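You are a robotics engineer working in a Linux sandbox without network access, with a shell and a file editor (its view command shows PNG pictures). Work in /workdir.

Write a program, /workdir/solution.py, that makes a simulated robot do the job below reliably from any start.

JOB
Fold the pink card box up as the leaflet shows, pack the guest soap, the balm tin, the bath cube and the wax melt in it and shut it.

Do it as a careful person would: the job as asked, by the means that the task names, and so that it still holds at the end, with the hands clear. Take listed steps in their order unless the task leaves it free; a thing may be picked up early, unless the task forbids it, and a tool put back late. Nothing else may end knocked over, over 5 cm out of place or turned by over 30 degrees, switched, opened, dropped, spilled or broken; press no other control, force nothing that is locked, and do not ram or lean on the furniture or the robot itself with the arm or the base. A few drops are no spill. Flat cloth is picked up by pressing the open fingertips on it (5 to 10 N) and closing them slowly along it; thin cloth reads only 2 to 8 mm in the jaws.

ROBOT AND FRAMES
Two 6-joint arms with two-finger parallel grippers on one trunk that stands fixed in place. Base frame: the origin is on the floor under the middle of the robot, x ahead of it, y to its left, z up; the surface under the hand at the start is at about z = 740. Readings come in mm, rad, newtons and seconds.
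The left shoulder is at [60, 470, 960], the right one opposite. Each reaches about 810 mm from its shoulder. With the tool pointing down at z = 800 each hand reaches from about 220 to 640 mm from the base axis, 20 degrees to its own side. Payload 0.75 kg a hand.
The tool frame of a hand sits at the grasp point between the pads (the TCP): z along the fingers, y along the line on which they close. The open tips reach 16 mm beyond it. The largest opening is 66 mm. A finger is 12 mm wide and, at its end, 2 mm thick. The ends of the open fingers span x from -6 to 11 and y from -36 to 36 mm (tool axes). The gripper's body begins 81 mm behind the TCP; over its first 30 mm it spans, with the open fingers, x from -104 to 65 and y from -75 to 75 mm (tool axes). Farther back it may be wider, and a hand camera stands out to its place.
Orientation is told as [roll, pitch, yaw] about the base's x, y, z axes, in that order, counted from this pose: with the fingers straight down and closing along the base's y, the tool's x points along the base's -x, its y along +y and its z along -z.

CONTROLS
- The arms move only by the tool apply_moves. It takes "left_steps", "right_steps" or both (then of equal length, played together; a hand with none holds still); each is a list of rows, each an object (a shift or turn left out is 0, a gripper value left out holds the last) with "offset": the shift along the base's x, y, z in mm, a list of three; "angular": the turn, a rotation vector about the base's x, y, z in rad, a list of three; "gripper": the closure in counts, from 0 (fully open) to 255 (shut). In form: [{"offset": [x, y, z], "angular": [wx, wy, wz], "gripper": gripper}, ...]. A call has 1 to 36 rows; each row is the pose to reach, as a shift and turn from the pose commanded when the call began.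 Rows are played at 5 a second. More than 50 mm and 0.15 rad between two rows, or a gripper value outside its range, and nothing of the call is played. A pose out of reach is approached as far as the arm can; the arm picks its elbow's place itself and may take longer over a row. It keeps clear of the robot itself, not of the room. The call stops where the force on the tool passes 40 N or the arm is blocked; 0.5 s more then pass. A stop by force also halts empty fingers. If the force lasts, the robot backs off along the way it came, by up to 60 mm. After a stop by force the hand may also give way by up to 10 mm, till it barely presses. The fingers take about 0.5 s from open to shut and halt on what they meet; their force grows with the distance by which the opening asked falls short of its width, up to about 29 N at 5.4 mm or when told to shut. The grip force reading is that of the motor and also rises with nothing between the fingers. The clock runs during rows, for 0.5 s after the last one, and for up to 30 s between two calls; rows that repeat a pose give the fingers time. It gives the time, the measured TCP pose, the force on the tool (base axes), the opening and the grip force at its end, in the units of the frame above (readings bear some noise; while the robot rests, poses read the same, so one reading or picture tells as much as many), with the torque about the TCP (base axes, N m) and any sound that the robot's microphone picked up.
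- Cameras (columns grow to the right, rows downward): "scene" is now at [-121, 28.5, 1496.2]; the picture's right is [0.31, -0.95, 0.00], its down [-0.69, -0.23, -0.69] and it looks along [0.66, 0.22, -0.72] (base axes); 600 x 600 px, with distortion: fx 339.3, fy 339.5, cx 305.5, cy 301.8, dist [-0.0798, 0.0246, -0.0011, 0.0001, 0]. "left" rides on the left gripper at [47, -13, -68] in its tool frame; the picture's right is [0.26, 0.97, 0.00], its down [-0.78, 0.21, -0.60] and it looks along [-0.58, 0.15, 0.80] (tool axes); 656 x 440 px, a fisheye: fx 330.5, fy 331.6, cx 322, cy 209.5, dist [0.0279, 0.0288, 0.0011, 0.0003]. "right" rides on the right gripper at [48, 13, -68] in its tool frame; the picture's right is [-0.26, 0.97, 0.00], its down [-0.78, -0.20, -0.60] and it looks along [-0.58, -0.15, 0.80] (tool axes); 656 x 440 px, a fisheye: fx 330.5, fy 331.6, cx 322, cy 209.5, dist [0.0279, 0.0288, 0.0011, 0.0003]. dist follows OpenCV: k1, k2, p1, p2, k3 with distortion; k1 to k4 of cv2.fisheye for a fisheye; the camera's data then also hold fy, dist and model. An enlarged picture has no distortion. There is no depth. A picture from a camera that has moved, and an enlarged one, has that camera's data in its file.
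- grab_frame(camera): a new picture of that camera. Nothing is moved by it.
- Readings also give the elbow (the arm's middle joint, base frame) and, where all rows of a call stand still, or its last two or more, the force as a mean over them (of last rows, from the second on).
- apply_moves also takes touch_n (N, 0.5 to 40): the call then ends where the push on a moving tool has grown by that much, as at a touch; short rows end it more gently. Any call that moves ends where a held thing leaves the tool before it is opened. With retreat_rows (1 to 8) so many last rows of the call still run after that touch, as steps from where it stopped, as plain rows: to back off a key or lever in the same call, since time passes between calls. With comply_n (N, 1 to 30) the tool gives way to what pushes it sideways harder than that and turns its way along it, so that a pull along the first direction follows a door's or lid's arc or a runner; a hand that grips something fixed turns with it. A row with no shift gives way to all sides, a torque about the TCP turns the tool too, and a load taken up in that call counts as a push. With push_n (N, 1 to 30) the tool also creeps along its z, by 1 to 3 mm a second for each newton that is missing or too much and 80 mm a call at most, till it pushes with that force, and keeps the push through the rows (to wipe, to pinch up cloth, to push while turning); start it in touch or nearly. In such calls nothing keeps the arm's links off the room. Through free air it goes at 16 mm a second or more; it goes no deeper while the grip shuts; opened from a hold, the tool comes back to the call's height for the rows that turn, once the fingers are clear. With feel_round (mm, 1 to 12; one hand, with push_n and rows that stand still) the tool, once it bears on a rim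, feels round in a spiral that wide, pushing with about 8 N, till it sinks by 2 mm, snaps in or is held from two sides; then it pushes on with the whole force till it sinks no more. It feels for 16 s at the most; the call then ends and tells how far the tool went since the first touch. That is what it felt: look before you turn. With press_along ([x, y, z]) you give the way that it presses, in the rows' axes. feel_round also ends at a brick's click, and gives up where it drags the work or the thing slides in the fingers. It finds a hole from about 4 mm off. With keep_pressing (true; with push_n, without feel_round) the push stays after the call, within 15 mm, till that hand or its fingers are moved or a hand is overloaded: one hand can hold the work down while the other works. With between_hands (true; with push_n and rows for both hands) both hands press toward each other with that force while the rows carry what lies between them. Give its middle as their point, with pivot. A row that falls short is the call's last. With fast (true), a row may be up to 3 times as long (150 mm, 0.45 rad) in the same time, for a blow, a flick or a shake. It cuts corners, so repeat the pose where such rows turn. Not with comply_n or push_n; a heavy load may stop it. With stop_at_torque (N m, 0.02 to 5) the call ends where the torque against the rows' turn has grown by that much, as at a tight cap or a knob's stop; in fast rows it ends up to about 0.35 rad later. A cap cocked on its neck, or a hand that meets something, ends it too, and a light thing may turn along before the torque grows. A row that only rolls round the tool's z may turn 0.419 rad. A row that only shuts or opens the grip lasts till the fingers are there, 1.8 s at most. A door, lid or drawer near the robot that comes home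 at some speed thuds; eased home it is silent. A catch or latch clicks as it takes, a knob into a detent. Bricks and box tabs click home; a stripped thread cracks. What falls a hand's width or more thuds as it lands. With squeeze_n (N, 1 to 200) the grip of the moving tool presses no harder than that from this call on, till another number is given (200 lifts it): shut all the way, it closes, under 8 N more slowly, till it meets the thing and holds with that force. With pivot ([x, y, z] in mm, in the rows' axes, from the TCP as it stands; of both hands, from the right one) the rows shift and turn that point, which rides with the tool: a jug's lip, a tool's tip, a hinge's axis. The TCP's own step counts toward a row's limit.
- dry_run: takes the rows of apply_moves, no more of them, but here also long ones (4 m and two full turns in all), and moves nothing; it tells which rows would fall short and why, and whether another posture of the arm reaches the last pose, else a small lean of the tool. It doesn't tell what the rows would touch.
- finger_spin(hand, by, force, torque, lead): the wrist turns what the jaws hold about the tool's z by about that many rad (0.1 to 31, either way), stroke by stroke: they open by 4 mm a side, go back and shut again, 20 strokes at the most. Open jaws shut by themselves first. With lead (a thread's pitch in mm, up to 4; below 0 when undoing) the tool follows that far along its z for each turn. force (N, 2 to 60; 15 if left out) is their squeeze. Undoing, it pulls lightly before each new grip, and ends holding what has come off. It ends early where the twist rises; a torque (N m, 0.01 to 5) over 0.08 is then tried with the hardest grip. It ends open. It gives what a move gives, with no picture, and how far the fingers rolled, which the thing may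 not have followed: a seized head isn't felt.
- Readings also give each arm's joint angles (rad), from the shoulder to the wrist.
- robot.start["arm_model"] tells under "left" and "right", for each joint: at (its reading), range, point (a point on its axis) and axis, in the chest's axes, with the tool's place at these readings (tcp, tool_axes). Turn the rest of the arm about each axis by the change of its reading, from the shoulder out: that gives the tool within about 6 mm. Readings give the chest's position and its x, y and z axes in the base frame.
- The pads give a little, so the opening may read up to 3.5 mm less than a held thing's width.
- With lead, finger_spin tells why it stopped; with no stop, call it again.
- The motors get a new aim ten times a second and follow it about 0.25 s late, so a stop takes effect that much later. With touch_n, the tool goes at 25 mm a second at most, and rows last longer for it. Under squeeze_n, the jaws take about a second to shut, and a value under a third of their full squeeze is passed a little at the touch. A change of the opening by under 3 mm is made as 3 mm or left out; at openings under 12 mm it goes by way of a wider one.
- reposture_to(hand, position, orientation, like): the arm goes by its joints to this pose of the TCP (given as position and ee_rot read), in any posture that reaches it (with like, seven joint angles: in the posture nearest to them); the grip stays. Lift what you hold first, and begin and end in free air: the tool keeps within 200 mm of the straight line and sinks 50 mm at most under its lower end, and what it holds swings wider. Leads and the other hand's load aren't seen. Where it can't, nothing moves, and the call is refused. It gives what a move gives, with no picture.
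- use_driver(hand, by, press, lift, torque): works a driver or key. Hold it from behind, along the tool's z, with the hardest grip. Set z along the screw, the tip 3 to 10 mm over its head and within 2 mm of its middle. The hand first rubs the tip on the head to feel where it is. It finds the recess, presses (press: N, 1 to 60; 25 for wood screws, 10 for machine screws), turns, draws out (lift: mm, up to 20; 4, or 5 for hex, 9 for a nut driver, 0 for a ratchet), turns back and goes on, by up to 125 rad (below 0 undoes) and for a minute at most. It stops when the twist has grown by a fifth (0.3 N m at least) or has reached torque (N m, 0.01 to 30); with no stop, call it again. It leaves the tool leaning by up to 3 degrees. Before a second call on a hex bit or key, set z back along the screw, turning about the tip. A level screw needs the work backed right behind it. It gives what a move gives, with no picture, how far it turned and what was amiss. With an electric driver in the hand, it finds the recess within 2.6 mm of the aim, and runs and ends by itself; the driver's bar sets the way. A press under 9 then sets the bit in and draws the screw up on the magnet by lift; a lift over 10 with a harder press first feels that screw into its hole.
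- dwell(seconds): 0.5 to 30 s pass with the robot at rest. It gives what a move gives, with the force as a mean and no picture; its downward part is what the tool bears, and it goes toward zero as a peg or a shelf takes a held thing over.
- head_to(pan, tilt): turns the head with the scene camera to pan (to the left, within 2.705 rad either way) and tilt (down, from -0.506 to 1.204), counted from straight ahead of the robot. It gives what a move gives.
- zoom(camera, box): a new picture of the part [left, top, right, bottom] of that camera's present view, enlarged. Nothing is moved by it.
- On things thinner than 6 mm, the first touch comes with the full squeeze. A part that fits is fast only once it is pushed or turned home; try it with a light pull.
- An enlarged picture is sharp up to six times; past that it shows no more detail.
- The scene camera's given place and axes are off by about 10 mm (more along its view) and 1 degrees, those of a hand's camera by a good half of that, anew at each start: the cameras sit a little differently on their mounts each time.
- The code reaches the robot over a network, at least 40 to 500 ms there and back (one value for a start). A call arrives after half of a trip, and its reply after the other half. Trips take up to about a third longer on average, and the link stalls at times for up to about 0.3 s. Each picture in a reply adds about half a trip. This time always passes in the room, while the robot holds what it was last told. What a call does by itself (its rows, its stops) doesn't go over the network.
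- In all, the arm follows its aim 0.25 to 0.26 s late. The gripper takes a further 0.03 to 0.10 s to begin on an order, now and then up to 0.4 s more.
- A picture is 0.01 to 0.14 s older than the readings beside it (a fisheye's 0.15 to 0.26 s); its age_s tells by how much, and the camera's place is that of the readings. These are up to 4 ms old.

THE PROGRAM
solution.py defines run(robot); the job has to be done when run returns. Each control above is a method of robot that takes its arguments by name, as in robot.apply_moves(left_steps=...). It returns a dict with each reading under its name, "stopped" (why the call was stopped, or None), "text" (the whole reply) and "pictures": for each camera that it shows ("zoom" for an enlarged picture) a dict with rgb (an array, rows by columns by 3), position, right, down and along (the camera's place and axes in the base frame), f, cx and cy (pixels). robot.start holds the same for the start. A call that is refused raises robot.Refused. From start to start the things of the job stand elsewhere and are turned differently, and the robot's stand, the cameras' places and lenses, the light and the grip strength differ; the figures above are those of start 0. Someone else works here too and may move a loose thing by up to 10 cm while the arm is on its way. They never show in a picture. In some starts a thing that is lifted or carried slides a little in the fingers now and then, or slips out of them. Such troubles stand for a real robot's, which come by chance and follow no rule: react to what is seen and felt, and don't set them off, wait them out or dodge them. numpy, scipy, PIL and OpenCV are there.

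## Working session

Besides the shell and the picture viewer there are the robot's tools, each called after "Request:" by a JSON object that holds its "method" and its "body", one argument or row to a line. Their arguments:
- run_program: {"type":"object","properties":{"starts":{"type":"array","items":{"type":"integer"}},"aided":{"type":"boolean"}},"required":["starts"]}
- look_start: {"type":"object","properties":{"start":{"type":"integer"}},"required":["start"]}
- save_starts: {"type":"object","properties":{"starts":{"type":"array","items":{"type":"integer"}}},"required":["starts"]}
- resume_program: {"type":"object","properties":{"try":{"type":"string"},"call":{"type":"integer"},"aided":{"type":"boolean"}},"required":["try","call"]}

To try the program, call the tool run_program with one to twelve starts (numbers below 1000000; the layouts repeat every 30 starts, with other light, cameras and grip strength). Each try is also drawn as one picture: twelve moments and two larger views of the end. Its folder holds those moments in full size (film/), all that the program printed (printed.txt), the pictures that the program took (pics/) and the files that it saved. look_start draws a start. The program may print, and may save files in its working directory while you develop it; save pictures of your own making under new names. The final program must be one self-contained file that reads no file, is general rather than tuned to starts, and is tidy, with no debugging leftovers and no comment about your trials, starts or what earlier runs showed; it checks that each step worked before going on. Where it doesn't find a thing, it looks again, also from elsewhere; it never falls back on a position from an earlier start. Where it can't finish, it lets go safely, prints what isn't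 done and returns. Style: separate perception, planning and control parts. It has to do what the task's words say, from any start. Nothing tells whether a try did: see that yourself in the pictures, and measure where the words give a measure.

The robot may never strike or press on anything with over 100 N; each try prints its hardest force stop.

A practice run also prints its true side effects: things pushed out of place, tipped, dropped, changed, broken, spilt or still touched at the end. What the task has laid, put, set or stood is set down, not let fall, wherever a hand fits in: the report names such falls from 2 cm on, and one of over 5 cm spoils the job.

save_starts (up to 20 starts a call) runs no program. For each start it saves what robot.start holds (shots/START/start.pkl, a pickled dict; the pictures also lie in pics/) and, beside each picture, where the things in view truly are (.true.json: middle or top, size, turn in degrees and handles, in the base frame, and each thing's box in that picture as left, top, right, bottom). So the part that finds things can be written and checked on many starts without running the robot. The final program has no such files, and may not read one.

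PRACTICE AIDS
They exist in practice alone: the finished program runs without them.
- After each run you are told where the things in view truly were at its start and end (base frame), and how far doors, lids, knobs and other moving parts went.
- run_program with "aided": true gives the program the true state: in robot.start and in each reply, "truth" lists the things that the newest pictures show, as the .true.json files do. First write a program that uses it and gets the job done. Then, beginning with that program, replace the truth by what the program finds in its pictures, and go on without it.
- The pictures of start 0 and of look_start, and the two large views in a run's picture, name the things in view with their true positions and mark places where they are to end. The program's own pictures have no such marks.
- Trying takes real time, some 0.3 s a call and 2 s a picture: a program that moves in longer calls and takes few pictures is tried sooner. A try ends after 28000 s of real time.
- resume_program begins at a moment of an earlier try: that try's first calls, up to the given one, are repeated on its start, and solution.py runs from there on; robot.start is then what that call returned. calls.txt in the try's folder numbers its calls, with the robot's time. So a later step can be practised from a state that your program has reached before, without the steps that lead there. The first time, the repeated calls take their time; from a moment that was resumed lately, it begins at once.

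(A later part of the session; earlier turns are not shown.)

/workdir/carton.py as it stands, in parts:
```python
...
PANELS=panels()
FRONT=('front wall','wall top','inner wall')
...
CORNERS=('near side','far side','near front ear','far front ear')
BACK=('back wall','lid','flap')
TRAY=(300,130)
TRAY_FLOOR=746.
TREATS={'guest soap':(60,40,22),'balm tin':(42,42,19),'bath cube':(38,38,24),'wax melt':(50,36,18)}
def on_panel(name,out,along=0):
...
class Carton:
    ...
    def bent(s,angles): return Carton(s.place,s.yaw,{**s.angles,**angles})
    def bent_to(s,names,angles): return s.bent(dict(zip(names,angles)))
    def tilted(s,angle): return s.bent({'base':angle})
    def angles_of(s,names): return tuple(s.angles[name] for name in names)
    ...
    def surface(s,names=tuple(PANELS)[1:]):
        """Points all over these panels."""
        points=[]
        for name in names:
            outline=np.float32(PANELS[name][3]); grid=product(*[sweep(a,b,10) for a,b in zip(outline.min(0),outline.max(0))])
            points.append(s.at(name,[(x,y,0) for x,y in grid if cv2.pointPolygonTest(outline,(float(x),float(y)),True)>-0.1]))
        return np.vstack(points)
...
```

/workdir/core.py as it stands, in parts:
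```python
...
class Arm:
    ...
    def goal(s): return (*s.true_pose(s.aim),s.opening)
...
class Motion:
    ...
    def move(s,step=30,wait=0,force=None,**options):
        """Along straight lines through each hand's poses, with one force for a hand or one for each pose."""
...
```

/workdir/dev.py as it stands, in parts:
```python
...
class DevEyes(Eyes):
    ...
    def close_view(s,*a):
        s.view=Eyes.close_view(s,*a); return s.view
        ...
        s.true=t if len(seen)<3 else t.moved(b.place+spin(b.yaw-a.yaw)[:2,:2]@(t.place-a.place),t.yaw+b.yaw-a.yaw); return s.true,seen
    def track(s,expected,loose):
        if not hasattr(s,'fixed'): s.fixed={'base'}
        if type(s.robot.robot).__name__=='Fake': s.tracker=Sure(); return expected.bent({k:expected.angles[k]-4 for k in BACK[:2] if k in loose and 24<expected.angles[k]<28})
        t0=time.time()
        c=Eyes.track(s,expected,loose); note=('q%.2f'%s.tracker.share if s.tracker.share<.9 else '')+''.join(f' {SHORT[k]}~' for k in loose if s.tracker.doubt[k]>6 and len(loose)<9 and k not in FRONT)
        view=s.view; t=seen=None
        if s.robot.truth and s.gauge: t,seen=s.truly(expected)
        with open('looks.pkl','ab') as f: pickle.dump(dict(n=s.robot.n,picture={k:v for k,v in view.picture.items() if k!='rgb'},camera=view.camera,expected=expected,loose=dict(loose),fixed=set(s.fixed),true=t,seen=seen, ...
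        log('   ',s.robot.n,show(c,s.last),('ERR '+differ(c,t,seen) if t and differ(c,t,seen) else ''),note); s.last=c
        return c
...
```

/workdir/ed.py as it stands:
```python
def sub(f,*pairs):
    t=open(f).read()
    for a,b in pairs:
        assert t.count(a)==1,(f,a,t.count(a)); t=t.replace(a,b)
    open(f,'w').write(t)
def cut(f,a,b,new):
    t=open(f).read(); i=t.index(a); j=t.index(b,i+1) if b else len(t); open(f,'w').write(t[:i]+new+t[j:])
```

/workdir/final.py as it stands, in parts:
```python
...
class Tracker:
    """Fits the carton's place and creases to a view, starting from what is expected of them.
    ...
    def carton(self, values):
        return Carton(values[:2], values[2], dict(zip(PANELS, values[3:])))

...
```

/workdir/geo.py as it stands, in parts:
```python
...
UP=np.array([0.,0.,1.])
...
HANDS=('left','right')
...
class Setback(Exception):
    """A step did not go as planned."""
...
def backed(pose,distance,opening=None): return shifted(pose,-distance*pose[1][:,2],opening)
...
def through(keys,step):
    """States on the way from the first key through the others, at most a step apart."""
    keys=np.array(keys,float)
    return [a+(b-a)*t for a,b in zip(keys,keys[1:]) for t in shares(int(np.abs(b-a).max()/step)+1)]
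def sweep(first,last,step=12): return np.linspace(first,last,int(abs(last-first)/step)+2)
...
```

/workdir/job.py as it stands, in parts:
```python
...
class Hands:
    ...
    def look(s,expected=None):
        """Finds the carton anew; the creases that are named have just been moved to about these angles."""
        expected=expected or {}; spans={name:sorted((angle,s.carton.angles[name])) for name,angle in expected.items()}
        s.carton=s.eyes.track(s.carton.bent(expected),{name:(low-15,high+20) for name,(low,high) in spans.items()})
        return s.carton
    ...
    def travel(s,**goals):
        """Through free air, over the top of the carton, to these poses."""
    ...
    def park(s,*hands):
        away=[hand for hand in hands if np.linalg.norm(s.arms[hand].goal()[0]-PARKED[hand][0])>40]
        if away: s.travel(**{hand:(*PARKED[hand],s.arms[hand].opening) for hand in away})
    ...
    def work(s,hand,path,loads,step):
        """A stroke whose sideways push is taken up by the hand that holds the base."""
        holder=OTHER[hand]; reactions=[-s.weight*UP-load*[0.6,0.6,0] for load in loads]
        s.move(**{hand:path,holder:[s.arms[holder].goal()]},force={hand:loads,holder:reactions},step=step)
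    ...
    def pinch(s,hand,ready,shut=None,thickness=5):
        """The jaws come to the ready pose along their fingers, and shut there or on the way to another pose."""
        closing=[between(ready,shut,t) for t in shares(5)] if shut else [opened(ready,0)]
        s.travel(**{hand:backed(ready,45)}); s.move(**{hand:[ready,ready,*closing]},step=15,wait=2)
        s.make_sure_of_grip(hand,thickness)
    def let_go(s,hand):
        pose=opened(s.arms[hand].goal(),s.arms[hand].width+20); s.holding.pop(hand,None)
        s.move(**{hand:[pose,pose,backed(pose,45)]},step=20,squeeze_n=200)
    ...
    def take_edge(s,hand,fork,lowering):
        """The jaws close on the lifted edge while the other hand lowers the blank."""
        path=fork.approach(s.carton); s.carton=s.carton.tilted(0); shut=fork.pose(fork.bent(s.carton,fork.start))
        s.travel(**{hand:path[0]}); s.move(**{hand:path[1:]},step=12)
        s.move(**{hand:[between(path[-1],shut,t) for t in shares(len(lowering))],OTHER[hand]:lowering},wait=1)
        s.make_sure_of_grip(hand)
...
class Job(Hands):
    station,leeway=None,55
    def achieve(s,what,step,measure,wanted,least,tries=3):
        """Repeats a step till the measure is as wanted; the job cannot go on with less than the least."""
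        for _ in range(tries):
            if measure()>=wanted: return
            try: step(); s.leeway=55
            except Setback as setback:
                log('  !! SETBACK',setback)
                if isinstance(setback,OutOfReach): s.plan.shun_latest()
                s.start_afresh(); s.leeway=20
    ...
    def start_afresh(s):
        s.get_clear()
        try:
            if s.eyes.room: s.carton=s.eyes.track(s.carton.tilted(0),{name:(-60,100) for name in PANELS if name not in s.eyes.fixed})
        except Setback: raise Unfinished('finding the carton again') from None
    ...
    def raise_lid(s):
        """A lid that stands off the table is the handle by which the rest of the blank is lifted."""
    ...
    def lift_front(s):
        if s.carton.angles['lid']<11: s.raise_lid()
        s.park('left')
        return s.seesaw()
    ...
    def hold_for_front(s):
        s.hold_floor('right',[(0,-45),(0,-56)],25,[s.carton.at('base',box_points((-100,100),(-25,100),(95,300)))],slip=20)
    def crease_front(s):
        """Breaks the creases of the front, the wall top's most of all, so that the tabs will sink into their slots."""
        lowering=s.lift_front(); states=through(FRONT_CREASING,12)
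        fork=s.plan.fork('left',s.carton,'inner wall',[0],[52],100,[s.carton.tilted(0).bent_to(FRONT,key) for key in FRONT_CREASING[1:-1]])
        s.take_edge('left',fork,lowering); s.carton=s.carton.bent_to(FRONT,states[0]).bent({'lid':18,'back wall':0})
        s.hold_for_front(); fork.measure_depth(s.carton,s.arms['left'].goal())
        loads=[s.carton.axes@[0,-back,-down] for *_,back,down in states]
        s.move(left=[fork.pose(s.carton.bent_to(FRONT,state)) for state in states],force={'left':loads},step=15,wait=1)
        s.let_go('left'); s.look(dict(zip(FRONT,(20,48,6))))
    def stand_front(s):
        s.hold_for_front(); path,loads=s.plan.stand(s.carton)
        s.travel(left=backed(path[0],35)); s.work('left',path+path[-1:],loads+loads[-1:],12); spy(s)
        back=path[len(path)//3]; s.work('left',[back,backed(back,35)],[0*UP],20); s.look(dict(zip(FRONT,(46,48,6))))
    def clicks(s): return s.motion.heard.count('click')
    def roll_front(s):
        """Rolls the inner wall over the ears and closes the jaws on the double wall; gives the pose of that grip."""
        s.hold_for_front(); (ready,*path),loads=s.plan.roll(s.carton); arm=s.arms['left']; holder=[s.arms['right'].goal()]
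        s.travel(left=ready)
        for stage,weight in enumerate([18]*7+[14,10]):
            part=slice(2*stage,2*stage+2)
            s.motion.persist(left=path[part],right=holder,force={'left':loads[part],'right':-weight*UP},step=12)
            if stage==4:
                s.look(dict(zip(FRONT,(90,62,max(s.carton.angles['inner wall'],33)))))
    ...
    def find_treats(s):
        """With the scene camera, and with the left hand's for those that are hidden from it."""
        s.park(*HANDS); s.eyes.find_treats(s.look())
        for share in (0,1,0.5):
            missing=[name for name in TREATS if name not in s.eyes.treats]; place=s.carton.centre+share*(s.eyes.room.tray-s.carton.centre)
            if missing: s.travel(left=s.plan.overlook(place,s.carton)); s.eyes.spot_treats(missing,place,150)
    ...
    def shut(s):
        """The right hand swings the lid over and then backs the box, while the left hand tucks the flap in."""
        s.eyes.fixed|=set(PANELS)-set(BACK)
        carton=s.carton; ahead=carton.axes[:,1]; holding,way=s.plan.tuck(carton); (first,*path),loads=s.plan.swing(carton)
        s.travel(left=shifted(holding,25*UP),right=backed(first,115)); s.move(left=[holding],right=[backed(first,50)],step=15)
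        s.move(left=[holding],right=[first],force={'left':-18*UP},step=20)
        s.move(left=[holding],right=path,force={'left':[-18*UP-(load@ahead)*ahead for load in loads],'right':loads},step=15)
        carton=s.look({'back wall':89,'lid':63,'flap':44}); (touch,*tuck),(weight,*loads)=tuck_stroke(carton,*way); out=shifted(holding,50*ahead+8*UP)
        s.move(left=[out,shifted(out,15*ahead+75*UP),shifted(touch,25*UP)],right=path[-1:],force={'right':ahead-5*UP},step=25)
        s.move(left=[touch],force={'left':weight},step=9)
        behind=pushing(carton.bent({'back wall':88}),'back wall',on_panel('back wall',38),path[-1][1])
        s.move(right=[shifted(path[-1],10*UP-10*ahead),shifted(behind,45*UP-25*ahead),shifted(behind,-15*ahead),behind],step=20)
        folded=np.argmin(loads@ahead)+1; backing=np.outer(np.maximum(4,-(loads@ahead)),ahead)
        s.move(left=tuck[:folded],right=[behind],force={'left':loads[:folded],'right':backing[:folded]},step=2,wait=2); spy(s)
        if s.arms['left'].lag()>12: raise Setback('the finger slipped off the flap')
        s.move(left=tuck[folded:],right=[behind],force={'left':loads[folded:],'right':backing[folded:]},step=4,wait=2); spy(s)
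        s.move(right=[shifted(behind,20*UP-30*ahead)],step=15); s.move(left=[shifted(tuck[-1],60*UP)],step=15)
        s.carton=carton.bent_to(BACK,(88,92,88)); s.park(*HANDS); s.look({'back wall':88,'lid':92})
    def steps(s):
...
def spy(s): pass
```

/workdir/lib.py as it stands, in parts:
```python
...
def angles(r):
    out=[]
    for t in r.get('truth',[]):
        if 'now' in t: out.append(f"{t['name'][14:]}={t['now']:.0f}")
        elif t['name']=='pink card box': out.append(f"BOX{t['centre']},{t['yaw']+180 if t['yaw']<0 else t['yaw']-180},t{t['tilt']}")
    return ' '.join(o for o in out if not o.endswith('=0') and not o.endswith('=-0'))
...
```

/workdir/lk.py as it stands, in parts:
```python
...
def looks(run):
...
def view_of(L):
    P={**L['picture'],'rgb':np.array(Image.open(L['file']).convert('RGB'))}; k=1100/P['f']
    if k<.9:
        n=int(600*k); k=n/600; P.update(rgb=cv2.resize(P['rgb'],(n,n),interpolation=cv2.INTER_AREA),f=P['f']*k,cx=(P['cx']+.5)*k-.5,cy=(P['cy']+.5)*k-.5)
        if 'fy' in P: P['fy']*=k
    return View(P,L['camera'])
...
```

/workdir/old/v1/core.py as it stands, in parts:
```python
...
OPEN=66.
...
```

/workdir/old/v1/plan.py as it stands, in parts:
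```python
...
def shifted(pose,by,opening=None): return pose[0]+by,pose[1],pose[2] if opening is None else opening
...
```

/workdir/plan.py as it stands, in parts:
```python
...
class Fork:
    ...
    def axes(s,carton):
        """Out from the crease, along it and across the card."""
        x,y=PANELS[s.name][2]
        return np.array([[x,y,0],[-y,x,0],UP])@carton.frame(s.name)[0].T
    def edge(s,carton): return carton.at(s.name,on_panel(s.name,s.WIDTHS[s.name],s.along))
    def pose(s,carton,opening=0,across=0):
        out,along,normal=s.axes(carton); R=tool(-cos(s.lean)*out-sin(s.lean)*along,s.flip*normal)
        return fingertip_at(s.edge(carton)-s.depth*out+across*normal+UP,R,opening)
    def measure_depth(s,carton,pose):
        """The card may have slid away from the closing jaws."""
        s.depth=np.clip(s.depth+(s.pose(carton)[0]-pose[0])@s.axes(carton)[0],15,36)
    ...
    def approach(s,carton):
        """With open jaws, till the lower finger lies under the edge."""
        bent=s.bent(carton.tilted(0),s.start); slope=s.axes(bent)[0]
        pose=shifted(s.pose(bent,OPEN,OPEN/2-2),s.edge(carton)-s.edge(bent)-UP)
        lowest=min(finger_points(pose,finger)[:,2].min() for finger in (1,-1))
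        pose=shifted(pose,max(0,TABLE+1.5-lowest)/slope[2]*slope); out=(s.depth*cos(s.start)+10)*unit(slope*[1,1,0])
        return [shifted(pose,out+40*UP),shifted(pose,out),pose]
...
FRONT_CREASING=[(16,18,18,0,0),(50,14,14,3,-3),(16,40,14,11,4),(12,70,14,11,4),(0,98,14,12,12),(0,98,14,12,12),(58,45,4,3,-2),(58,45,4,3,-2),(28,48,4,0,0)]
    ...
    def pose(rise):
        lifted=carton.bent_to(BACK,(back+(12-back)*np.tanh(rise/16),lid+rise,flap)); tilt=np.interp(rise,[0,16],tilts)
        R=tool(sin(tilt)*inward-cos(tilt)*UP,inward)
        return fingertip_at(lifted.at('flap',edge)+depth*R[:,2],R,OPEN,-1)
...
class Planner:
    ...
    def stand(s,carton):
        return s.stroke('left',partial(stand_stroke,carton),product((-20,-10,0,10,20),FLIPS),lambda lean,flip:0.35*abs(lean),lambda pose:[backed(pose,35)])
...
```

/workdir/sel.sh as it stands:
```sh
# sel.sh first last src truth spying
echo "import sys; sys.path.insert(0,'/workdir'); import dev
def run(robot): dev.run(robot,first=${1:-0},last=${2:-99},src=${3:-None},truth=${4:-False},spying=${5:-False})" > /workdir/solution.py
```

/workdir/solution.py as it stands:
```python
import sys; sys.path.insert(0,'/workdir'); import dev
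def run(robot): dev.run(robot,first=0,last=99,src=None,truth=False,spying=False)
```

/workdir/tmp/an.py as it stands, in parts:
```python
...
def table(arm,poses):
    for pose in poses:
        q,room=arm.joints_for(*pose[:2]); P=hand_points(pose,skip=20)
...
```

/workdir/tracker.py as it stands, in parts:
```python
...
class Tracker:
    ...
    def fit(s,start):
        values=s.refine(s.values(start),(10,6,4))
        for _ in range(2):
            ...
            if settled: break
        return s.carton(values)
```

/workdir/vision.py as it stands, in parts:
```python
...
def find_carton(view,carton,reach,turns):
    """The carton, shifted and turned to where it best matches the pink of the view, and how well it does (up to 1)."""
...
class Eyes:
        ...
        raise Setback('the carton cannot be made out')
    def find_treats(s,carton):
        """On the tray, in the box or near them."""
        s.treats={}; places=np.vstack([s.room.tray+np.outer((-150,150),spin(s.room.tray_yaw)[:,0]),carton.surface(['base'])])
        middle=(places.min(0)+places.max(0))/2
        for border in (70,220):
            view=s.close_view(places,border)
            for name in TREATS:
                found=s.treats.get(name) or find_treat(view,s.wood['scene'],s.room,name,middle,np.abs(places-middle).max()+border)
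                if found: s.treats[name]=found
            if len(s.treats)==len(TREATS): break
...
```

```bash
cd /workdir; nproc; cat ed.py; cat geo.py | head -30; python3 - <<'E'
from lk import *
import time
SHUT=(88,92,88); SPRUNG=(47,46,44)
for run in ('101','106','107'):
    Ls=looks(run)
    for i,L in enumerate(Ls):
        last=i+1==len(Ls) or Ls[i+1]['dir']!=L['dir']
        if L['file'] and 'near wing' in L['fixed'] and L['expected'].angles['lid']>70 or (L['dir']=='107_start60' and last):
            v=view_of(L); t0=time.time()
            res=[find_carton(v,L['expected'].bent_to(BACK,st),60,sweep(-12,12,4)) for st in (SHUT,SPRUNG)]
            print(L['dir'],L['n'],'true',np.round(L['true'].angles_of(BACK)),[('%.2f'%sc,np.round(c.place-L['true'].place)) for c,sc in res],'%.1fs'%(time.time()-t0))
E
```

```text
2
def sub(f,*pairs):
    t=open(f).read()
    for a,b in pairs:
        assert t.count(a)==1,(f,a,t.count(a)); t=t.replace(a,b)
    open(f,'w').write(t)
def cut(f,a,b,new):
    t=open(f).read(); i=t.index(a); j=t.index(b,i+1) if b else len(t); open(f,'w').write(t[:i]+new+t[j:])
from collections import Counter
from contextlib import suppress
from functools import partial
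from itertools import product
import cv2
import numpy as np
from scipy.ndimage import gaussian_filter1d,map_coordinates
from scipy.optimize import least_squares
from scipy.spatial import cKDTree
'## Geometry: mm, N and, except for joints and rotation vectors, degrees'
'# A pose of a hand is (position, axes, opening).'
UP=np.array([0.,0.,1.])
DOWNWARD=np.diag([-1.,1.,-1.])
HANDS=('left','right')
OTHER={'left':'right','right':'left'}
OPEN=66.
TIP=16.
TABLE=740.
class Setback(Exception):
    """A step did not go as planned."""
class OutOfReach(Setback):
    """The robot would not take a pose."""
def sin(degrees): return np.sin(np.radians(degrees))
def cos(degrees): return np.cos(np.radians(degrees))
def tan(degrees): return np.tan(np.radians(degrees))
def wrap(degrees): return (degrees+180)%360-180
def unit(vector): return np.asarray(vector,float)/np.linalg.norm(vector)
def cross(a,b): return np.array([a[1]*b[2]-a[2]*b[1],a[2]*b[0]-a[0]*b[2],a[0]*b[1]-a[1]*b[0]])
def turn(vector): return cv2.Rodrigues(np.asarray(vector,float))[0]
def spin(degrees,axis=UP): return turn(np.radians(degrees)*np.asarray(axis))
106_start54 300 true [88. 92. 88.] [('0.88', array([0., 3.])), ('0.49', array([ 8., 19.]))] 0.1s
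107_start58 295 true [88. 92. 88.] [('0.90', array([ 1., -0.])), ('0.48', array([ 9., 20.]))] 0.1s
107_start59 299 true [88. 92. 88.] [('0.92', array([2., 0.])), ('0.50', array([2., 4.]))] 0.1s
107_start60 294 true [85. 42. 43.] [('0.52', array([-3.,  5.])), ('0.67', array([-3.,  1.]))] 0.1s
107_start62 317 true [88. 92. 88.] [('0.89', array([0., 0.])), ('0.48', array([ 8., 16.]))] 0.1s
107_start63 295 true [88. 92. 88.] [('0.92', array([-2., -1.])), ('0.51', array([ 6., 19.]))] 0.1s
107_start66 302 true [88. 92. 88.] [('0.91', array([ 1., -1.])), ('0.49', array([1., 3.]))] 0.1s
107_start69 311 true [88. 92. 88.] [('0.88', array([1., 1.])), ('0.48', array([ 9., 17.]))] 0.1s
107_start76 321 true [88 92 88] [('0.91', array([ 1., -2.])), ('0.50', array([ 5., 22.]))] 0.1s
107_start77 320 true [88. 92. 88.] [('0.91', array([-0.,  0.])), ('0.50', array([ 8., 16.]))] 0.1s
107_start78 323 true [88. 92. 88.] [('0.88', array([2., 0.])), ('0.49', array([ 6., 12.]))] 0.1s
107_start83 308 true [88. 92. 88.] [('0.92', array([ 1., -1.])), ('0.51', array([ 9., 19.]))] 0.1s
```

```bash
cd /workdir; python3 - <<'E'
from ed import *
cut('vision.py','    def track(s,expected,loose):','    def find_treats(s,carton):','''    def track(s,expected,loose,shapes=()):
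        """Looks for the carton where it is expected, then round that place, and then all over the table.

        If it may have sprung into other shapes, the one that matches best is taken to start from."""
        for reach,turns in ((0,0),(130,40),(330,180))[bool(shapes):]:
            start=expected
            if reach:
                view=s.close_view(expected.surface(),1.3*reach)
                start,_=max((find_carton(view,expected.bent(shape),reach,sweep(-turns,turns,4)) for shape in ({},*shapes)),key=lambda match:match[1])
            s.tracker=Tracker(s.close_view(start.surface(),45),start,loose,s.fixed); carton=s.tracker.fit(start)
            if s.tracker.share>(0.6 if reach else 0.86): return carton
        raise Setback('the carton cannot be made out')
''')
sub('dev.py',("    def track(s,expected,loose):","    def track(s,expected,loose,shapes=()):"),("Eyes.track(s,expected,loose)","Eyes.track(s,expected,loose,shapes)"))
sub('job.py',("    station,leeway=None,55\n","    station,leeway,shapes=None,55,()\n"),
("for name in PANELS if name not in s.eyes.fixed})","for name in PANELS if name not in s.eyes.fixed},s.shapes)"),
("        s.eyes.fixed|=set(PANELS)-set(BACK)\n","        s.eyes.fixed|=set(PANELS)-set(BACK); s.shapes=[SHUT,*SPRUNG_OPEN]\n"),
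("s.carton=carton.bent_to(BACK,(88,92,88)); s.park(*HANDS); s.look({'back wall':88,'lid':92})","s.carton=carton.bent(SHUT); s.park(*HANDS); s.carton=s.eyes.track(s.carton,dict.fromkeys(BACK[:2],(15,110)),s.shapes)"),
("        if s.carton.angles['lid']<11: s.raise_lid()\n","        if s.carton.angles['lid']<24: s.raise_lid()\n"))
sub('carton.py',("BACK=('back wall','lid','flap')\n","BACK=('back wall','lid','flap')\nSHUT={'back wall':88,'lid':92,'flap':88}\nSPRUNG_OPEN=[{'back wall':47,'lid':lid,'flap':44} for lid in (30,42,54)]\n"))
cut('job.py','    def crease_front(s):','    def clicks(s)','''    def crease_front(s):
        """Breaks the creases of the front, the wall top's most of all, so that the tabs will sink into their slots."""
        states=through(FRONT_CREASING,12); flat=sum(s.carton.angles_of(FRONT))<30
        lowering=s.lift_front() if flat else s.hold_for_front()
        fork=s.plan.fork('left',s.carton,'inner wall',[0],[52],100,[s.carton.tilted(0).bent_to(FRONT,key) for key in FRONT_CREASING[1:-1]])
        if flat:
            s.take_edge('left',fork,lowering); s.carton=s.carton.bent_to(FRONT,states[0]).bent({'lid':18,'back wall':0}); s.hold_for_front()
        else: s.pinch('left',fork.pose(s.carton,44))
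        fork.measure_depth(s.carton,s.arms['left'].goal()); loads=[s.carton.axes@[0,-back,-down] for *_,back,down in states]
        s.move(left=[fork.pose(s.carton.bent_to(FRONT,state)) for state in states],force={'left':loads},step=15,wait=1)
        s.let_go('left'); s.look_at_front(20)
    def look_at_front(s,front_wall):
        """The inner wall is seen nearly edge-on, but its crease has not been broken yet."""
        s.carton=s.carton.bent({'inner wall':6}); s.look({'front wall':front_wall,'wall top':48})
        s.carton=s.carton.bent({'inner wall':6})
    def stand_front(s):
        """A front that lies too flat for the fingertips to get under it is creased again first."""
        if s.carton.angles['front wall']<12: s.crease_front()
        s.hold_for_front(); path,loads=s.plan.stand(s.carton)
        s.travel(left=backed(path[0],35)); s.work('left',path+path[-1:],loads+loads[-1:],12); spy(s)
        back=path[len(path)//3]; s.work('left',[back,backed(back,35)],[0*UP],20); s.look_at_front(46)
''')
E
python3 - <<'E'
import sys; sys.path.insert(0,'/workdir')
from lk import *
# re-fit the looks after creasing / standing with the inner wall not loose
for run in ('101','107'):
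    for L in looks(run):
        e=L['expected'].angles
        if set(L['loose'])==set(FRONT) and e['inner wall']==6 and L['file']:
            v=view_of(L); loose={k:L['loose'][k] for k in FRONT[:2]}
            t=Tracker(v,L['expected'],loose,L['fixed']); c=t.fit(L['expected'])
            print(L['dir'],L['n'],'true',np.round(L['true'].angles_of(FRONT)),'old',np.round(L['got'].angles_of(FRONT)),'new',np.round(c.angles_of(FRONT)),'%.2f'%t.share)
E
```

```text
101_start51 133 true [27. 40.  6.] old [25. 48.  6.] new [25. 48.  6.] 0.97
101_start51 138 true [44. 45.  6.] old [44. 51. -1.] new [44. 46.  6.] 0.96
101_start52 134 true [23. 45. 10.] old [23. 48.  7.] new [23. 49.  6.] 0.98
101_start52 139 true [45. 43. 11.] old [45. 52.  0.] new [45. 47.  6.] 0.96
101_start53 131 true [26. 40.  6.] old [22. 51.  5.] new [23. 51.  6.] 0.98
101_start53 137 true [44. 41.  6.] old [45. 46. -1.] new [45. 40.  6.] 0.97
101_start54 140 true [18. 50.  6.] old [18. 50.  6.] new [18. 50.  6.] 0.99
101_start54 145 true [45. 47.  7.] old [46. 52.  0.] new [46. 47.  6.] 0.99
101_start55 188 true [26. 38.  8.] old [25. 49.  6.] new [24. 48.  6.] 0.95
101_start55 193 true [44. 42.  8.] old [45. 49. -1.] new [45. 43.  6.] 0.95
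101_start56 220 true [24. 46.  8.] old [23. 49.  7.] new [23. 50.  6.] 0.93
101_start56 225 true [44. 43.  8.] old [44. 49.  1.] new [44. 45.  6.] 0.92
107_start58 138 true [24. 45.  9.] old [23. 48.  6.] new [23. 49.  6.] 0.99
107_start58 143 true [44. 43.  9.] old [45. 50. -0.] new [45. 45.  6.] 0.96
107_start59 143 true [20. 48.  6.] old [18. 52.  9.] new [18. 54.  6.] 0.96
107_start59 148 true [45. 45.  6.] old [45. 51. -2.] new [45. 45.  6.] 0.96
107_start60 132 true [24. 45. 10.] old [36. 37.  6.] new [23. 49.  6.] 0.99
107_start60 137 true [44. 42. 11.] old [44. 51.  0.] new [44. 47.  6.] 0.96
107_start62 152 true [18. 49.  6.] old [17. 54.  6.] new [17. 54.  6.] 0.97
107_start62 157 true [44. 47.  6.] old [44. 53. -1.] new [44. 47.  6.] 0.96
107_start63 133 true [26. 38.  6.] old [24. 45.  1.] new [25. 41.  6.] 0.96
107_start63 139 true [44. 41.  6.] old [44. 46.  1.] new [43. 44.  6.] 0.96
107_start66 142 true [27. 37.  6.] old [25. 48.  5.] new [25. 41.  6.] 0.99
107_start66 148 true [45. 41.  6.] old [45. 47. -2.] new [45. 40.  5.] 0.97
107_start69 140 true [24. 46.  8.] old [23. 48.  6.] new [23. 49.  6.] 0.98
107_start69 145 true [44. 43.  9.] old [44. 52. -1.] new [44. 46.  6.] 0.97
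107_start72 142 true [22. 48.  6.] old [26. 55. 46.] new [26. 47.  6.] 0.96
107_start72 146 true [ 9. 34.  5.] old [ 7. 44.  5.] new [ 7. 44.  6.] 0.91
107_start72 152 true [ 9. 20.  6.] old [ 6. 35.  2.] new [ 6. 35.  6.] 0.90
107_start72 157 true [ 9. 20.  6.] old [ 6. 36.  2.] new [ 6. 35.  6.] 0.90
107_start76 152 true [25. 44.  7.] old [26. 48.  3.] new [24. 47.  6.] 0.95
107_start76 158 true [44. 44.  8.] old [44. 51.  0.] new [44. 46.  6.] 0.97
107_start77 162 true [24. 45.  6.] old [25. 51.  4.] new [25. 49.  6.] 0.96
107_start77 167 true [44. 46.  6.] old [44. 47.  4.] new [44. 46.  6.] 0.97
107_start78 163 true [24. 48.  4.] old [23. 49.  5.] new [23. 48.  6.] 0.97
107_start78 168 true [44. 46.  5.] old [44. 52. -2.] new [44. 45.  6.] 0.96
107_start83 150 true [22. 48.  7.] old [22. 53.  6.] new [22. 53.  6.] 0.97
107_start83 156 true [44. 45.  8.] old [45. 52. -1.] new [45. 46.  6.] 0.95
```

```bash
cd /workdir; python3 - <<'E'
from ed import *
cut('job.py','    def crease_front(s):','    def look_at_front','''    def crease_front(s):
        """Breaks the creases of the front, the wall top's most of all, so that the tabs will sink into their slots."""
        states=through(FRONT_CREASING,12); flat=sum(s.carton.angles_of(FRONT))<30
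        if not flat: s.park(*HANDS)
        lowering=s.lift_front() if flat else [s.arms['right'].goal()]*8
        fork=s.plan.fork('left',s.carton,'inner wall',[0],[52],100,[s.carton.tilted(0).bent_to(FRONT,key) for key in FRONT_CREASING[1:-1]])
        s.take_edge('left',fork,lowering); s.carton=s.carton.bent_to(FRONT,states[0]).bent({'lid':18,'back wall':0})
        s.hold_for_front(); fork.measure_depth(s.carton,s.arms['left'].goal())
        loads=[s.carton.axes@[0,-back,-down] for *_,back,down in states]
        s.move(left=[fork.pose(s.carton.bent_to(FRONT,state)) for state in states],force={'left':loads},step=15,wait=1)
        s.let_go('left'); s.look_at_front(20)
''')
cut('job.py','    def look_at_front','    def stand_front','''    def look_at_front(s,front_wall):
        """The inner wall is seen nearly edge-on, but its crease has not been broken yet."""
        straight={'inner wall':6}; s.carton=s.carton.bent(straight)
        s.carton=s.look({'front wall':front_wall,'wall top':48}).bent(straight)
''')
sub('plan.py',('''        """With open jaws, till the lower finger lies under the edge."""
        bent=s.bent(carton.tilted(0),s.start); slope=s.axes(bent)[0]
        pose=shifted(s.pose(bent,OPEN,OPEN/2-2),''','''        """With open jaws, till the lower finger lies under the edge: closely, if the blank has had to be lifted for it."""
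        bent=s.bent(carton.tilted(0),s.start); slope=s.axes(bent)[0]; spare=2 if carton.angles['base']>2 else 12
        pose=shifted(s.pose(bent,OPEN,OPEN/2-spare),'''))
sub('job.py',("""        folded=np.argmin(loads@ahead)+1;""","""        spy(s); folded=np.argmin(loads@ahead)+1;"""),("        s.move(left=[touch],force={'left':weight},step=9)\n","        spy(s); s.move(left=[touch],force={'left':weight},step=9); spy(s)\n"))
E
cat fall.sh; cat xp.py; cat fake.py | head -50
```

```text
export OMP_NUM_THREADS=1 OPENBLAS_NUM_THREADS=1; cd /workdir
python3 fake.py $(seq 0 2 28) > tmp/fa.txt 2>&1 &
python3 fake.py $(seq 1 2 29) > tmp/fb.txt 2>&1; wait; cat tmp/fa.txt tmp/fb.txt | sort -n | cut -c1-200 | sed 's/ cpu [0-9]*//'
# experiment helpers
import sys; sys.path.insert(0,'/workdir')
from dev import *
def load(robot,src,step):
    robot=Counted(robot); j=pickle.load(open(glob.glob(f'/workdir/runs/{src}*/ck_{step}.pkl')[0],'rb')); robot.n=j.n; link(j,robot); return j
def peek(s,tag='',box=(200,170,400,370)):
    r=s.robot_.zoom(camera='scene',box=list(box)); t,seen=s.eyes.truly(s.carton); old=getattr(s,'peeked',None); s.peeked=t
    out=f'{tag} {show(t,old)}'
    for h,a in s.arms.items():
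        d=(a.true_pose(a.q)[0]-a.goal()[0])@t.axes; f=s.robot_.forces.get(h,np.zeros(3))@t.axes
        out+=f' |{h[0]} lag {np.round(d).astype(int)} f {np.round(f).astype(int)}'
    log(out); return t
def tab(s,tag=''):
    r=s.robot_.zoom(camera='scene',box=[240,200,400,360]); T={t['name'][14:]:t.get('now') for t in r['truth'] if t['name'].startswith('pink card box')}
    F,W,I=(T.get(k) if T.get(k) is not None else np.nan for k in FRONT)
    y=81.5+51*cos(F)+7*cos(F+W)+51.7*cos(F+W+I); z=51*sin(F)+7*sin(F+W)+51.7*sin(F+W+I)
    a=s.arms['left']; d=(a.true_pose(a.q)[0]-a.goal()[0])@s.carton.axes; f=s.robot_.forces.get('left',np.zeros(3))@s.carton.axes
    p,R=a.true_pose(a.q); tip=s.carton.local('base',p+TIP*R[:,2]); tilt=np.degrees(np.arcsin(-R[:,2]@s.carton.axes[:,1]))
    log(f"  {tag}: F{F:.0f} T{W:.0f} I{I:.0f} y{y:.1f} z{z:.1f} w{a.width} tip({tip[1]:.1f},{tip[2]:.1f}) tilt{tilt:.0f} f{np.round(f).astype(int)} s{T.get('right side')},{T.get('left side')} c{s.clicks()}")
def which(table):
    n=int(os.getcwd().split('start')[-1].split('_')[0].split('/')[0]); return table[n]
def save(j,step):
    robot=j.robot_; j.n=robot.n; link(j,None); j.eyes.view=j.eyes.tracker=None; pickle.dump(j,open(f'ck_{step}.pkl','wb')); link(j,robot); log('==',step,'call',robot.n)
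# offline dry run with a perfectly tracking arm (checks reach and typos):  fake.py LAYOUT...
import sys,pickle,os; sys.path.insert(0,'/workdir')
import dev,job,geo
from dev import *
from core import *
from scipy.spatial.transform import Rotation as Rot
class Fake:
    fake=1; wall=0
    class Refused(Exception): pass
    def __init__(s,n):
        s.start=pickle.load(open(f'/workdir/shots/{n}/start.pkl','rb')); s.r=dict(s.start,text='',stopped=None,time_s=0)
        s.a={h:Arm(h,s.start) for h in HANDS}; s.cmd={h:s.a[h].sent for h in HANDS}; s.soft=0
    def apply_moves(s,**k):
        s.soft=k.get('squeeze_n',s.soft)
        for h in HANDS:
            if h+'_steps' not in k: continue
            p0,R0=s.cmd[h]; a=s.a[h]; row=k[h+'_steps'][-1]; p,R=p0+row['offset'],turn(row['angular'])@R0; a.q=a.chain.inverse(p,R)
            assert all(0<=r['gripper']<=255 for r in k[h+'_steps'])
            s.cmd[h]=(p,R); a.q=a.q+SAG*a.chain.weight(a.q); q=np.zeros(7); q[JOINTS]=a.q; p,R=a.chain.forward(a.q)[:2]
            s.r[h+'_joint angles']=q; s.r[h+'_position']=p; s.r[h+'_ee_rot']=Rot.from_matrix(R@DOWNWARD.T).as_euler('xyz'); s.r[h+'_width']=max(38 if s.soft==16 else 8.5 if Fake.wall and h=='left' else 2,66*(1-row['gripper']/255)); n=len(k[h+'_steps'])
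        s.r['time_s']=round(s.r['time_s']+.2*n+.8,1)
        return dict(s.r,text='heard: click, click' if s.soft==9 else '')
    def dwell(s,**k): return dict(s.r)
ROLL=Job.roll_front; Arm.lag=lambda s:0
def layout(n):
    import json
    st=pickle.load(open(f'/workdir/shots/{n}/start.pkl','rb')); L=pickle.load(open('/workdir/tmp/layouts2.pkl','rb')); return L[n]
def S1(yaw,xmin,dx,dy,dyaw,room):
    ahead,left,_=Carton((0,0),yaw).surface().max(0)
    return Carton((dx+min(max(room.edge+100,xmin),room.leaflet-ahead-4),dy+min(-40,room.tray_right-left-9)),yaw+dyaw)
def dry(n,last=int(os.environ.get('LAST',99))):
    blank,room,treats=layout(n%30); real=sorted(glob.glob(f'/workdir/runs/*_start{n}/ck_1.pkl'))[-1:] if n>=30 else []; errors={}
    if real:
        old=pickle.load(open(real[0],'rb')); blank,room=old.carton,old.eyes.room; errors={h:a.errors for h,a in old.arms.items()}
    def survey(s): [setattr(s.arms[h],'errors',e) for h,e in errors.items()]; s.park(*HANDS); s.carton=blank; s.eyes.room=room; s.plan.obstacles=room.obstacles; s.eyes.treats=dict(treats); [s.plan.tour(h,blank) for h in HANDS]
    Fake.wall=0
    if os.environ.get('S2'): x,y,th=eval(os.environ['S2']); job.back_station=lambda room:Carton((x,min(y,room.tray_right-150)),th)
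    def roll(s): Fake.wall=1; return ROLL(s)
    if os.environ.get('S1'): job.front_station=partial(S1,*eval(os.environ['S1']))
    Job.roll_front=roll; Job.survey=survey; DevEyes.find_treats=lambda s,c:0; DevEyes.spot_treats=lambda *a,**k:1
    geo._log=None; dev.run(Fake(n%30),last=last)
if __name__=='__main__':
    for n in map(int,sys.argv[1:]):
        os.makedirs(f'/workdir/tmp/f{n}',exist_ok=True); os.chdir(f'/workdir/tmp/f{n}'); t=time.time()
        try: dry(n)
        except Exception: traceback.print_exc()
        step=0; out=[]
        for l in open('log.txt'):
            w=l.split()
            if w[0]=='==': step=w[1]; T=w[-1]
```

```bash
cd /workdir; timeout 250 python3 fake.py 0 12 | cut -c1-200; bash sel.sh 0 11 "{60:(107,21),72:(107,9)}" False True; cat solution.py
```

```text
0 T 622.0 cpu 9 
12 T 593.8 cpu 8 20l:6
import sys; sys.path.insert(0,'/workdir'); import dev
def run(robot): dev.run(robot,first=0,last=11,src={60:(107,21),72:(107,9)},truth=False,spying=True)
```

Request:
{"method": "resume_program", "body": {
  "try": "107_start60",
  "call": 278,
  "aided": true
}}

```text
start 60: the program ran to its end; ended at 815 s after 60 calls; force stops 1, the hardest at 40 N; side effects: none; picture: runs/108_start60/film.png
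truly, at the start (base frame, mm): pink card box middle [493.0, -20.0, 741.0], turned -171.0 degrees; guest soap middle [393.0, 302.0, 757.0], turned -89.0 degrees; pink card box inside top [493.0, -22.0, 743.0], turned -171.0 degrees; balm tin middle [460.0, 276.0, 755.0], turned -93.0 degrees; bath cube middle [528.0, 303.0, 758.0], turned -100.0 degrees; wax melt middle [594.0, 279.0, 755.0], turned -87.0 degrees; pink card box right side middle [372.0, -40.0, 741.0], turned to 0.0 degrees (shut 90.0, open 0.0); treat tray middle [492.0, 281.0, 745.0], turned -93.0 degrees; pink card box right front ear middle [355.0, 67.0, 741.0], turned to -0.0 degrees (shut 90.0, open 0.0); pink card box right back ear middle [390.0, -145.0, 741.0], turned to 0.0 degrees (shut 90.0, open 0.0); pink card box front wall middle [476.0, 86.0, 741.0], turned to -0.0 degrees (shut 90.0, open 0.0); pink card box back wall middle [510.0, -126.0, 741.0], turned to -0.0 degrees (shut 90.0, open 0.0); pink card box inner wall middle [467.0, 142.0, 741.0], turned to -0.0 degrees (shut 90.0, open 0.0); pink card box wall top middle [471.0, 114.0, 741.0], turned to -0.0 degrees (shut 90.0, open 0.0); pink card box right lid wing middle [417.0, -248.0, 741.0], turned to 0.0 degrees (shut 90.0, open 0.0); pink card box lid middle [527.0, -227.0, 741.0], turned to 0.0 degrees (shut 90.0, open 0.0)
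truly, at the end (base frame, mm): pink card box middle [447.0, 23.0, 741.0], turned 170.0 degrees; guest soap middle [400.0, -1.0, 754.0], turned -102.0 degrees; pink card box inside top [447.0, 22.0, 743.0], turned 170.0 degrees; balm tin middle [476.0, -17.0, 752.0], turned -104.0 degrees; bath cube middle [491.0, 44.0, 755.0], turned 172.0 degrees; wax melt middle [412.0, 58.0, 752.0], turned -102.0 degrees; treat tray middle [492.0, 281.0, 745.0], turned -93.0 degrees; pink card box right front ear middle [394.0, 112.0, 767.0], turned to 89.6 degrees (shut 90.0, open 0.0); pink card box wall top middle [461.0, 101.0, 793.0], turned to 86.9 degrees (shut 90.0, open 0.0); pink card box lid middle [430.0, -71.0, 855.0], turned to 54.6 degrees (shut 90.0, open 0.0); purple t-shirt middle [675.0, 494.0, 780.0], its own corners (two of the hem, then the upper outer ends) [[671.0, 414.0, 746.0], [652.0, 489.0, 745.0], [773.0, 510.0, 745.0], [602.0, 433.0, 747.0]], the middle of its top edge [727.0, 584.0, 745.0], 17% lying open; pink card box front wall middle [461.0, 104.0, 767.0], turned to 89.4 degrees (shut 90.0, open 0.0); blue jeans middle [681.0, -565.0, 780.0], its own corners (two of the hem, then the upper outer ends) [[550.0, -588.0, 785.0], [656.0, -664.0, 769.0], [760.0, -664.0, 746.0], [707.0, -566.0, 750.0]], the middle of its top edge [765.0, -579.0, 745.0], 22% lying open; orders basket middle [685.0, -565.0, 782.0], turned 0.0 degrees; pink card box inner wall middle [460.0, 97.0, 768.0], turned to 92.3 degrees (shut 90.0, open 0.0); returns basket middle [685.0, 485.0, 782.0], turned 0.0 degrees
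truly, parts that move: pink card box right side turns from 90 (shut) to 0 (open) degrees: 0 at the start, 0 to 160.3 on the way, 89.1 at the end; pink card box right front ear turns from 90 (shut) to 0 (open) degrees: -0 at the start, -74.7 to 146.1 on the way, 89.6 at the end; pink card box right back ear turns from 90 (shut) to 0 (open) degrees: 0 at the start, -74.6 to 162 on the way, 86.4 at the end; pink card box front wall turns from 90 (shut) to 0 (open) degrees: -0 at the start, -0 to 91.4 on the way, 89.4 at the end; pink card box back wall turns from 90 (shut) to 0 (open) degrees: -0 at the start, -3.1 to 87.6 on the way, 49.8 at the end; pink card box inner wall turns from 90 (shut) to 0 (open) degrees: -0 at the start, -0 to 111.2 on the way, 92.3 at the end; pink card box wall top turns from 90 (shut) to 0 (open) degrees: -0 at the start, -0.1 to 96.4 on the way, 86.9 at the end; pink card box right lid wing turns from 90 (shut) to 0 (open) degrees: 0 at the start, 0 to 168.5 on the way, 87 at the end
```

Request:
{"method": "resume_program", "body": {
  "try": "107_start72",
  "call": 142,
  "aided": true
}}

```text
start 72: the program ran to its end; ended at 407 s after 42 calls; force stops 0; side effects: treat box is still touched; picture: runs/109_start72/film.png
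truly, at the start (base frame, mm): pink card box middle [406.0, -98.0, 741.0], turned 161.0 degrees; guest soap middle [349.0, 233.0, 757.0], turned -88.0 degrees; pink card box inside top [405.0, -100.0, 743.0], turned 161.0 degrees; balm tin middle [416.0, 209.0, 755.0], turned -92.0 degrees; bath cube middle [483.0, 236.0, 758.0], turned -99.0 degrees; wax melt middle [550.0, 214.0, 755.0], turned -86.0 degrees; treat tray middle [448.0, 214.0, 745.0], turned -92.0 degrees; pink card box right side middle [291.0, -57.0, 741.0], turned to 0.0 degrees (shut 90.0, open 0.0); pink card box right front ear middle [327.0, 44.0, 741.0], turned to -0.0 degrees (shut 90.0, open 0.0); pink card box front wall middle [442.0, 3.0, 741.0], turned to -0.0 degrees (shut 90.0, open 0.0); pink card box right back ear middle [256.0, -158.0, 741.0], turned to 0.0 degrees (shut 90.0, open 0.0); pink card box back wall middle [370.0, -199.0, 741.0], turned to -0.0 degrees (shut 90.0, open 0.0); pink card box wall top middle [451.0, 31.0, 741.0], turned to -0.0 degrees (shut 90.0, open 0.0); pink card box inner wall middle [461.0, 57.0, 741.0], turned to -0.0 degrees (shut 90.0, open 0.0); purple t-shirt middle [625.0, 444.0, 780.0], its own corners (two of the hem, then the upper outer ends) [[621.0, 364.0, 746.0], [602.0, 439.0, 745.0], [723.0, 460.0, 745.0], [552.0, 383.0, 747.0]], the middle of its top edge [677.0, 534.0, 745.0], 17% lying open; pink card box left side middle [521.0, -138.0, 741.0], turned to 0.0 degrees (shut 90.0, open 0.0)
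truly, at the end (base frame, mm): pink card box middle [380.0, -63.0, 741.0], turned -153.0 degrees; guest soap middle [349.0, 235.0, 757.0], turned -88.0 degrees; pink card box inside top [381.0, -65.0, 743.0], turned -153.0 degrees; balm tin middle [416.0, 210.0, 755.0], turned -92.0 degrees; bath cube middle [483.0, 238.0, 758.0], turned -99.0 degrees; wax melt middle [550.0, 215.0, 755.0], turned -86.0 degrees; pink card box wall top middle [345.0, 7.0, 793.0], turned to 81.3 degrees (shut 90.0, open 0.0); pink card box back wall middle [429.0, -159.0, 741.0], turned to 0.0 degrees (shut 90.0, open 0.0); pink card box inner wall middle [347.0, 3.0, 768.0], turned to 97.8 degrees (shut 90.0, open 0.0); pink card box front wall middle [343.0, 10.0, 767.0], turned to 89.5 degrees (shut 90.0, open 0.0); pink card box left front ear middle [405.0, 37.0, 768.0], turned to 89.6 degrees (shut 90.0, open 0.0); pink card box right front ear middle [285.0, -24.0, 767.0], turned to 89.6 degrees (shut 90.0, open 0.0); pink card box left side middle [467.0, -19.0, 767.0], turned to 88.9 degrees (shut 90.0, open 0.0); pink card box right side middle [294.0, -107.0, 767.0], turned to 89.9 degrees (shut 90.0, open 0.0); pink card box left back ear middle [526.0, -105.0, 767.0], turned to -30.0 degrees (shut 90.0, open 0.0); pink card box right back ear middle [324.0, -205.0, 767.0], turned to -38.4 degrees (shut 90.0, open 0.0)
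truly, parts that move: pink card box right side turns from 90 (shut) to 0 (open) degrees: 0 at the start, 0 to 161.4 on the way, 89.9 at the end; pink card box right front ear turns from 90 (shut) to 0 (open) degrees: -0 at the start, -78.9 to 150.5 on the way, 89.6 at the end; pink card box front wall turns from 90 (shut) to 0 (open) degrees: -0 at the start, -1.5 to 91.9 on the way, 89.5 at the end; pink card box right back ear turns from 90 (shut) to 0 (open) degrees: 0 at the start, -78.8 to 1.3 on the way, -38.4 at the end; pink card box back wall turns from 90 (shut) to 0 (open) degrees: -0 at the start, -2.5 to 1.2 on the way, 0 at the end; pink card box wall top turns from 90 (shut) to 0 (open) degrees: -0 at the start, -0.1 to 97.4 on the way, 81.3 at the end; pink card box inner wall turns from 90 (shut) to 0 (open) degrees: -0 at the start, -0 to 110.5 on the way, 97.8 at the end; pink card box left side turns from 90 (shut) to 0 (open) degrees: 0 at the start, 0 to 153.6 on the way, 88.9 at the end
```

```bash
cd /workdir; ls -dt runs/* | head -3; for d in $(ls -dt runs/* | head -2); do stat -c '%y %n' $d/solution.py $d/log.txt; cut -c1-220 $d/log.txt; done
```

```text
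runs/109_start72
runs/108_start60
runs/107_start76
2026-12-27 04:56:53.596505229 +0000 runs/109_start72/solution.py
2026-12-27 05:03:48.516486596 +0000 runs/109_start72/log.txt
== 9 call 142 t 0
  plan left (-20, -1) margin 30
      spy (380,-62,27.8) F=10 T=36 I=6 [array([10., -7., 11.]), array([ 3., -2., -0.])] [-7.   8.2  3.8] [ 4.1 -4.4 24.5] front wall=10 wall top=36 inner wall=6
    147 (381,-62,27.7) F=7 T=45 I=6 ERR T+11 
  plan left (0, 52, -14, -1) margin 19
    grip left 2.0 lag 2.2
  plan right (0, 38, 30, 90) margin 18
    155 (377,-65,27.1) F=15 T=17 I=17 ERR T-18 I+12 
    158 (377,-65,27.1) F=28 T=45 I=6  
  plan left (-20, -1) margin 30
      spy (378,-66,26.9) F=92 T=48 ffe=99 nfe=102 [array([ 4., -2.,  4.]), array([-2., -0., -0.])] [-12.2  14.6   4.6] [-4.4 -8.  26.8] wall top=48 front wall=92 inner wall=7
    164 (379,-66,26.7) F=45 T=48  
== 10 call 164 t 383.0
  plan left (-10, 1) margin 16
    173 (380,-67,26.5) F=75 T=62 I=33 fs=86 nfe=83 ERR F-16 ffe-20 nfe-15 
    width 10.0
      spy (379,-65,26.7) F=90 T=70 I=110 fs=89 ffe=90 ns=90 nfe=90 [array([0., 4., 1.]), array([-0., -0., -0.])] [  7.7 -11.3   2.9] [ 2.7 -1.8 10.2] inner wall=110 front wall=90 wall top=70
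  text: heard: click, click
    width 10.8 heard: click, click
      spy (379,-65,26.9) F=90 T=82 I=99 fs=89 ffe=90 ns=90 nfe=90 [array([ 0.,  3., -6.]), array([-0.,  0., -0.])] [-0.3  0.8 17.3] [ 1.9 -0.5 10.2] front wall=90 inner wall=99 wall top=82
    184 (380,-65,26.8) T=80 I=100 fs=90 ffe=90 ns=89 nfe=90 ERR F-15 
== 11 call 184 t 406.9
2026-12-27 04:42:03.740063391 +0000 runs/108_start60/solution.py
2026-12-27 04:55:16.976509568 +0000 runs/108_start60/log.txt
== 21 call 278 t 0
  plan left (0, -1) margin 30
  plan right (-15, 300) margin 30
    283 (409,-0,-22.4) B=82 L=75 P=35 ERR L+4 P-8 
      spy (408,1,-22.4) B=85 L=71 P=42 fbe=89 nbe=89 [array([-4., -2., -0.]), array([-1.,  0., -4.])] [-8.6  5.7 -0.3] [-3.5 -3.2  4.2] lid=71 lid flap=42 back wall=85
      spy (408,0,-22.5) B=85 L=71 P=42 fbe=89 nbe=89 [array([-4., -1., -2.]), array([-1.,  0., -5.])] [ 1.  -1.   4.1] [-4.1 -2.4  2.8] lid flap=42 lid=71 back wall=85
      spy (408,0,-22.5) B=85 L=72 P=43 fbe=89 nbe=89 [array([-3., -1., -3.]), array([-0.,  0.,  1.])] [-0.2 -1.1  3. ] [-5.3 -4.9  3.8] lid flap=43 back wall=85 lid=72
      spy (411,1,-23.4) B=86 P=73 fbe=89 nbe=89 [array([10.,  8.,  2.]), array([3., 2., 2.])] [-7.8 13.9  3.1] [-5.7 -7.   2.1] back wall=86 lid flap=73 lid=76
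  !! SETBACK the finger slipped off the flap
    297 (419,22,-21.6) B=45 L=41 P=44 ERR d(-2.6,2.7,3.3) tilt-21 
  plan left (0, -1) margin 30
    grip left 8.5 lag 1.1
    302 (413,3,-21.7)   
  plan left (0, -1) margin 30
  plan right (-15, 270) margin 30
    308 (413,3,-22.0) B=86 L=71 P=43  
      spy (412,3,-22.1) fbe=89 nbe=89 [array([-0., -2.,  2.]), array([-1.,  1., -5.])] [-10.6   7.9   0.4] [-3.7 -2.6  3.9] lid=72 lid flap=43 back wall=85
      spy (412,3,-22.1) fbe=89 nbe=89 [array([-1., -1., -0.]), array([-1.,  1., -5.])] [2.4 0.3 3.8] [-2.8 -2.3  4. ] lid flap=43 lid=72 back wall=85
      spy (412,2,-22.1) fbe=89 nbe=89 [array([-1., -1., -1.]), array([-1., -0., -1.])] [ 1.  -1.1  2.8] [-6.4 -4.8  3.7] lid flap=43 back wall=85 lid=72
      spy (415,3,-23.1) L=78 P=54 fbe=89 nbe=89 [array([8., 7., 1.]), array([ 1.,  2., -0.])] [-7.  13.1  3.5] [-7.  -8.8  4.2] back wall=86 lid flap=54 lid=78
      spy (415,3,-22.5) L=91 P=10 fbe=90 nbe=90 [array([1., 1., 4.]), array([2., 3., 0.])] [-12.   14.2  14.2] [-1.  -2.4  0.3] back wall=88 lid flap=10 lid=91
    323 (416,3,-22.4) B=46 L=52 P=28  
  plan left (0, -1) margin 30
  plan right (-15, 270) margin 30
  text: stopped in row 12 (right hand): the force on the tool passed its limit at 40 N (the readings are from after the stop); the commanded pose is now the measured one
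  !! SETBACK stopped in row 12 (right hand): the force on the tool passed its limit at 40 N (the readings are from after the stop); the commanded pose is now the measured one
    334 (448,21,-10.3) B=50 L=55 ERR T-7 I+8 
!! UNFINISHED folding the back wall and lid
```

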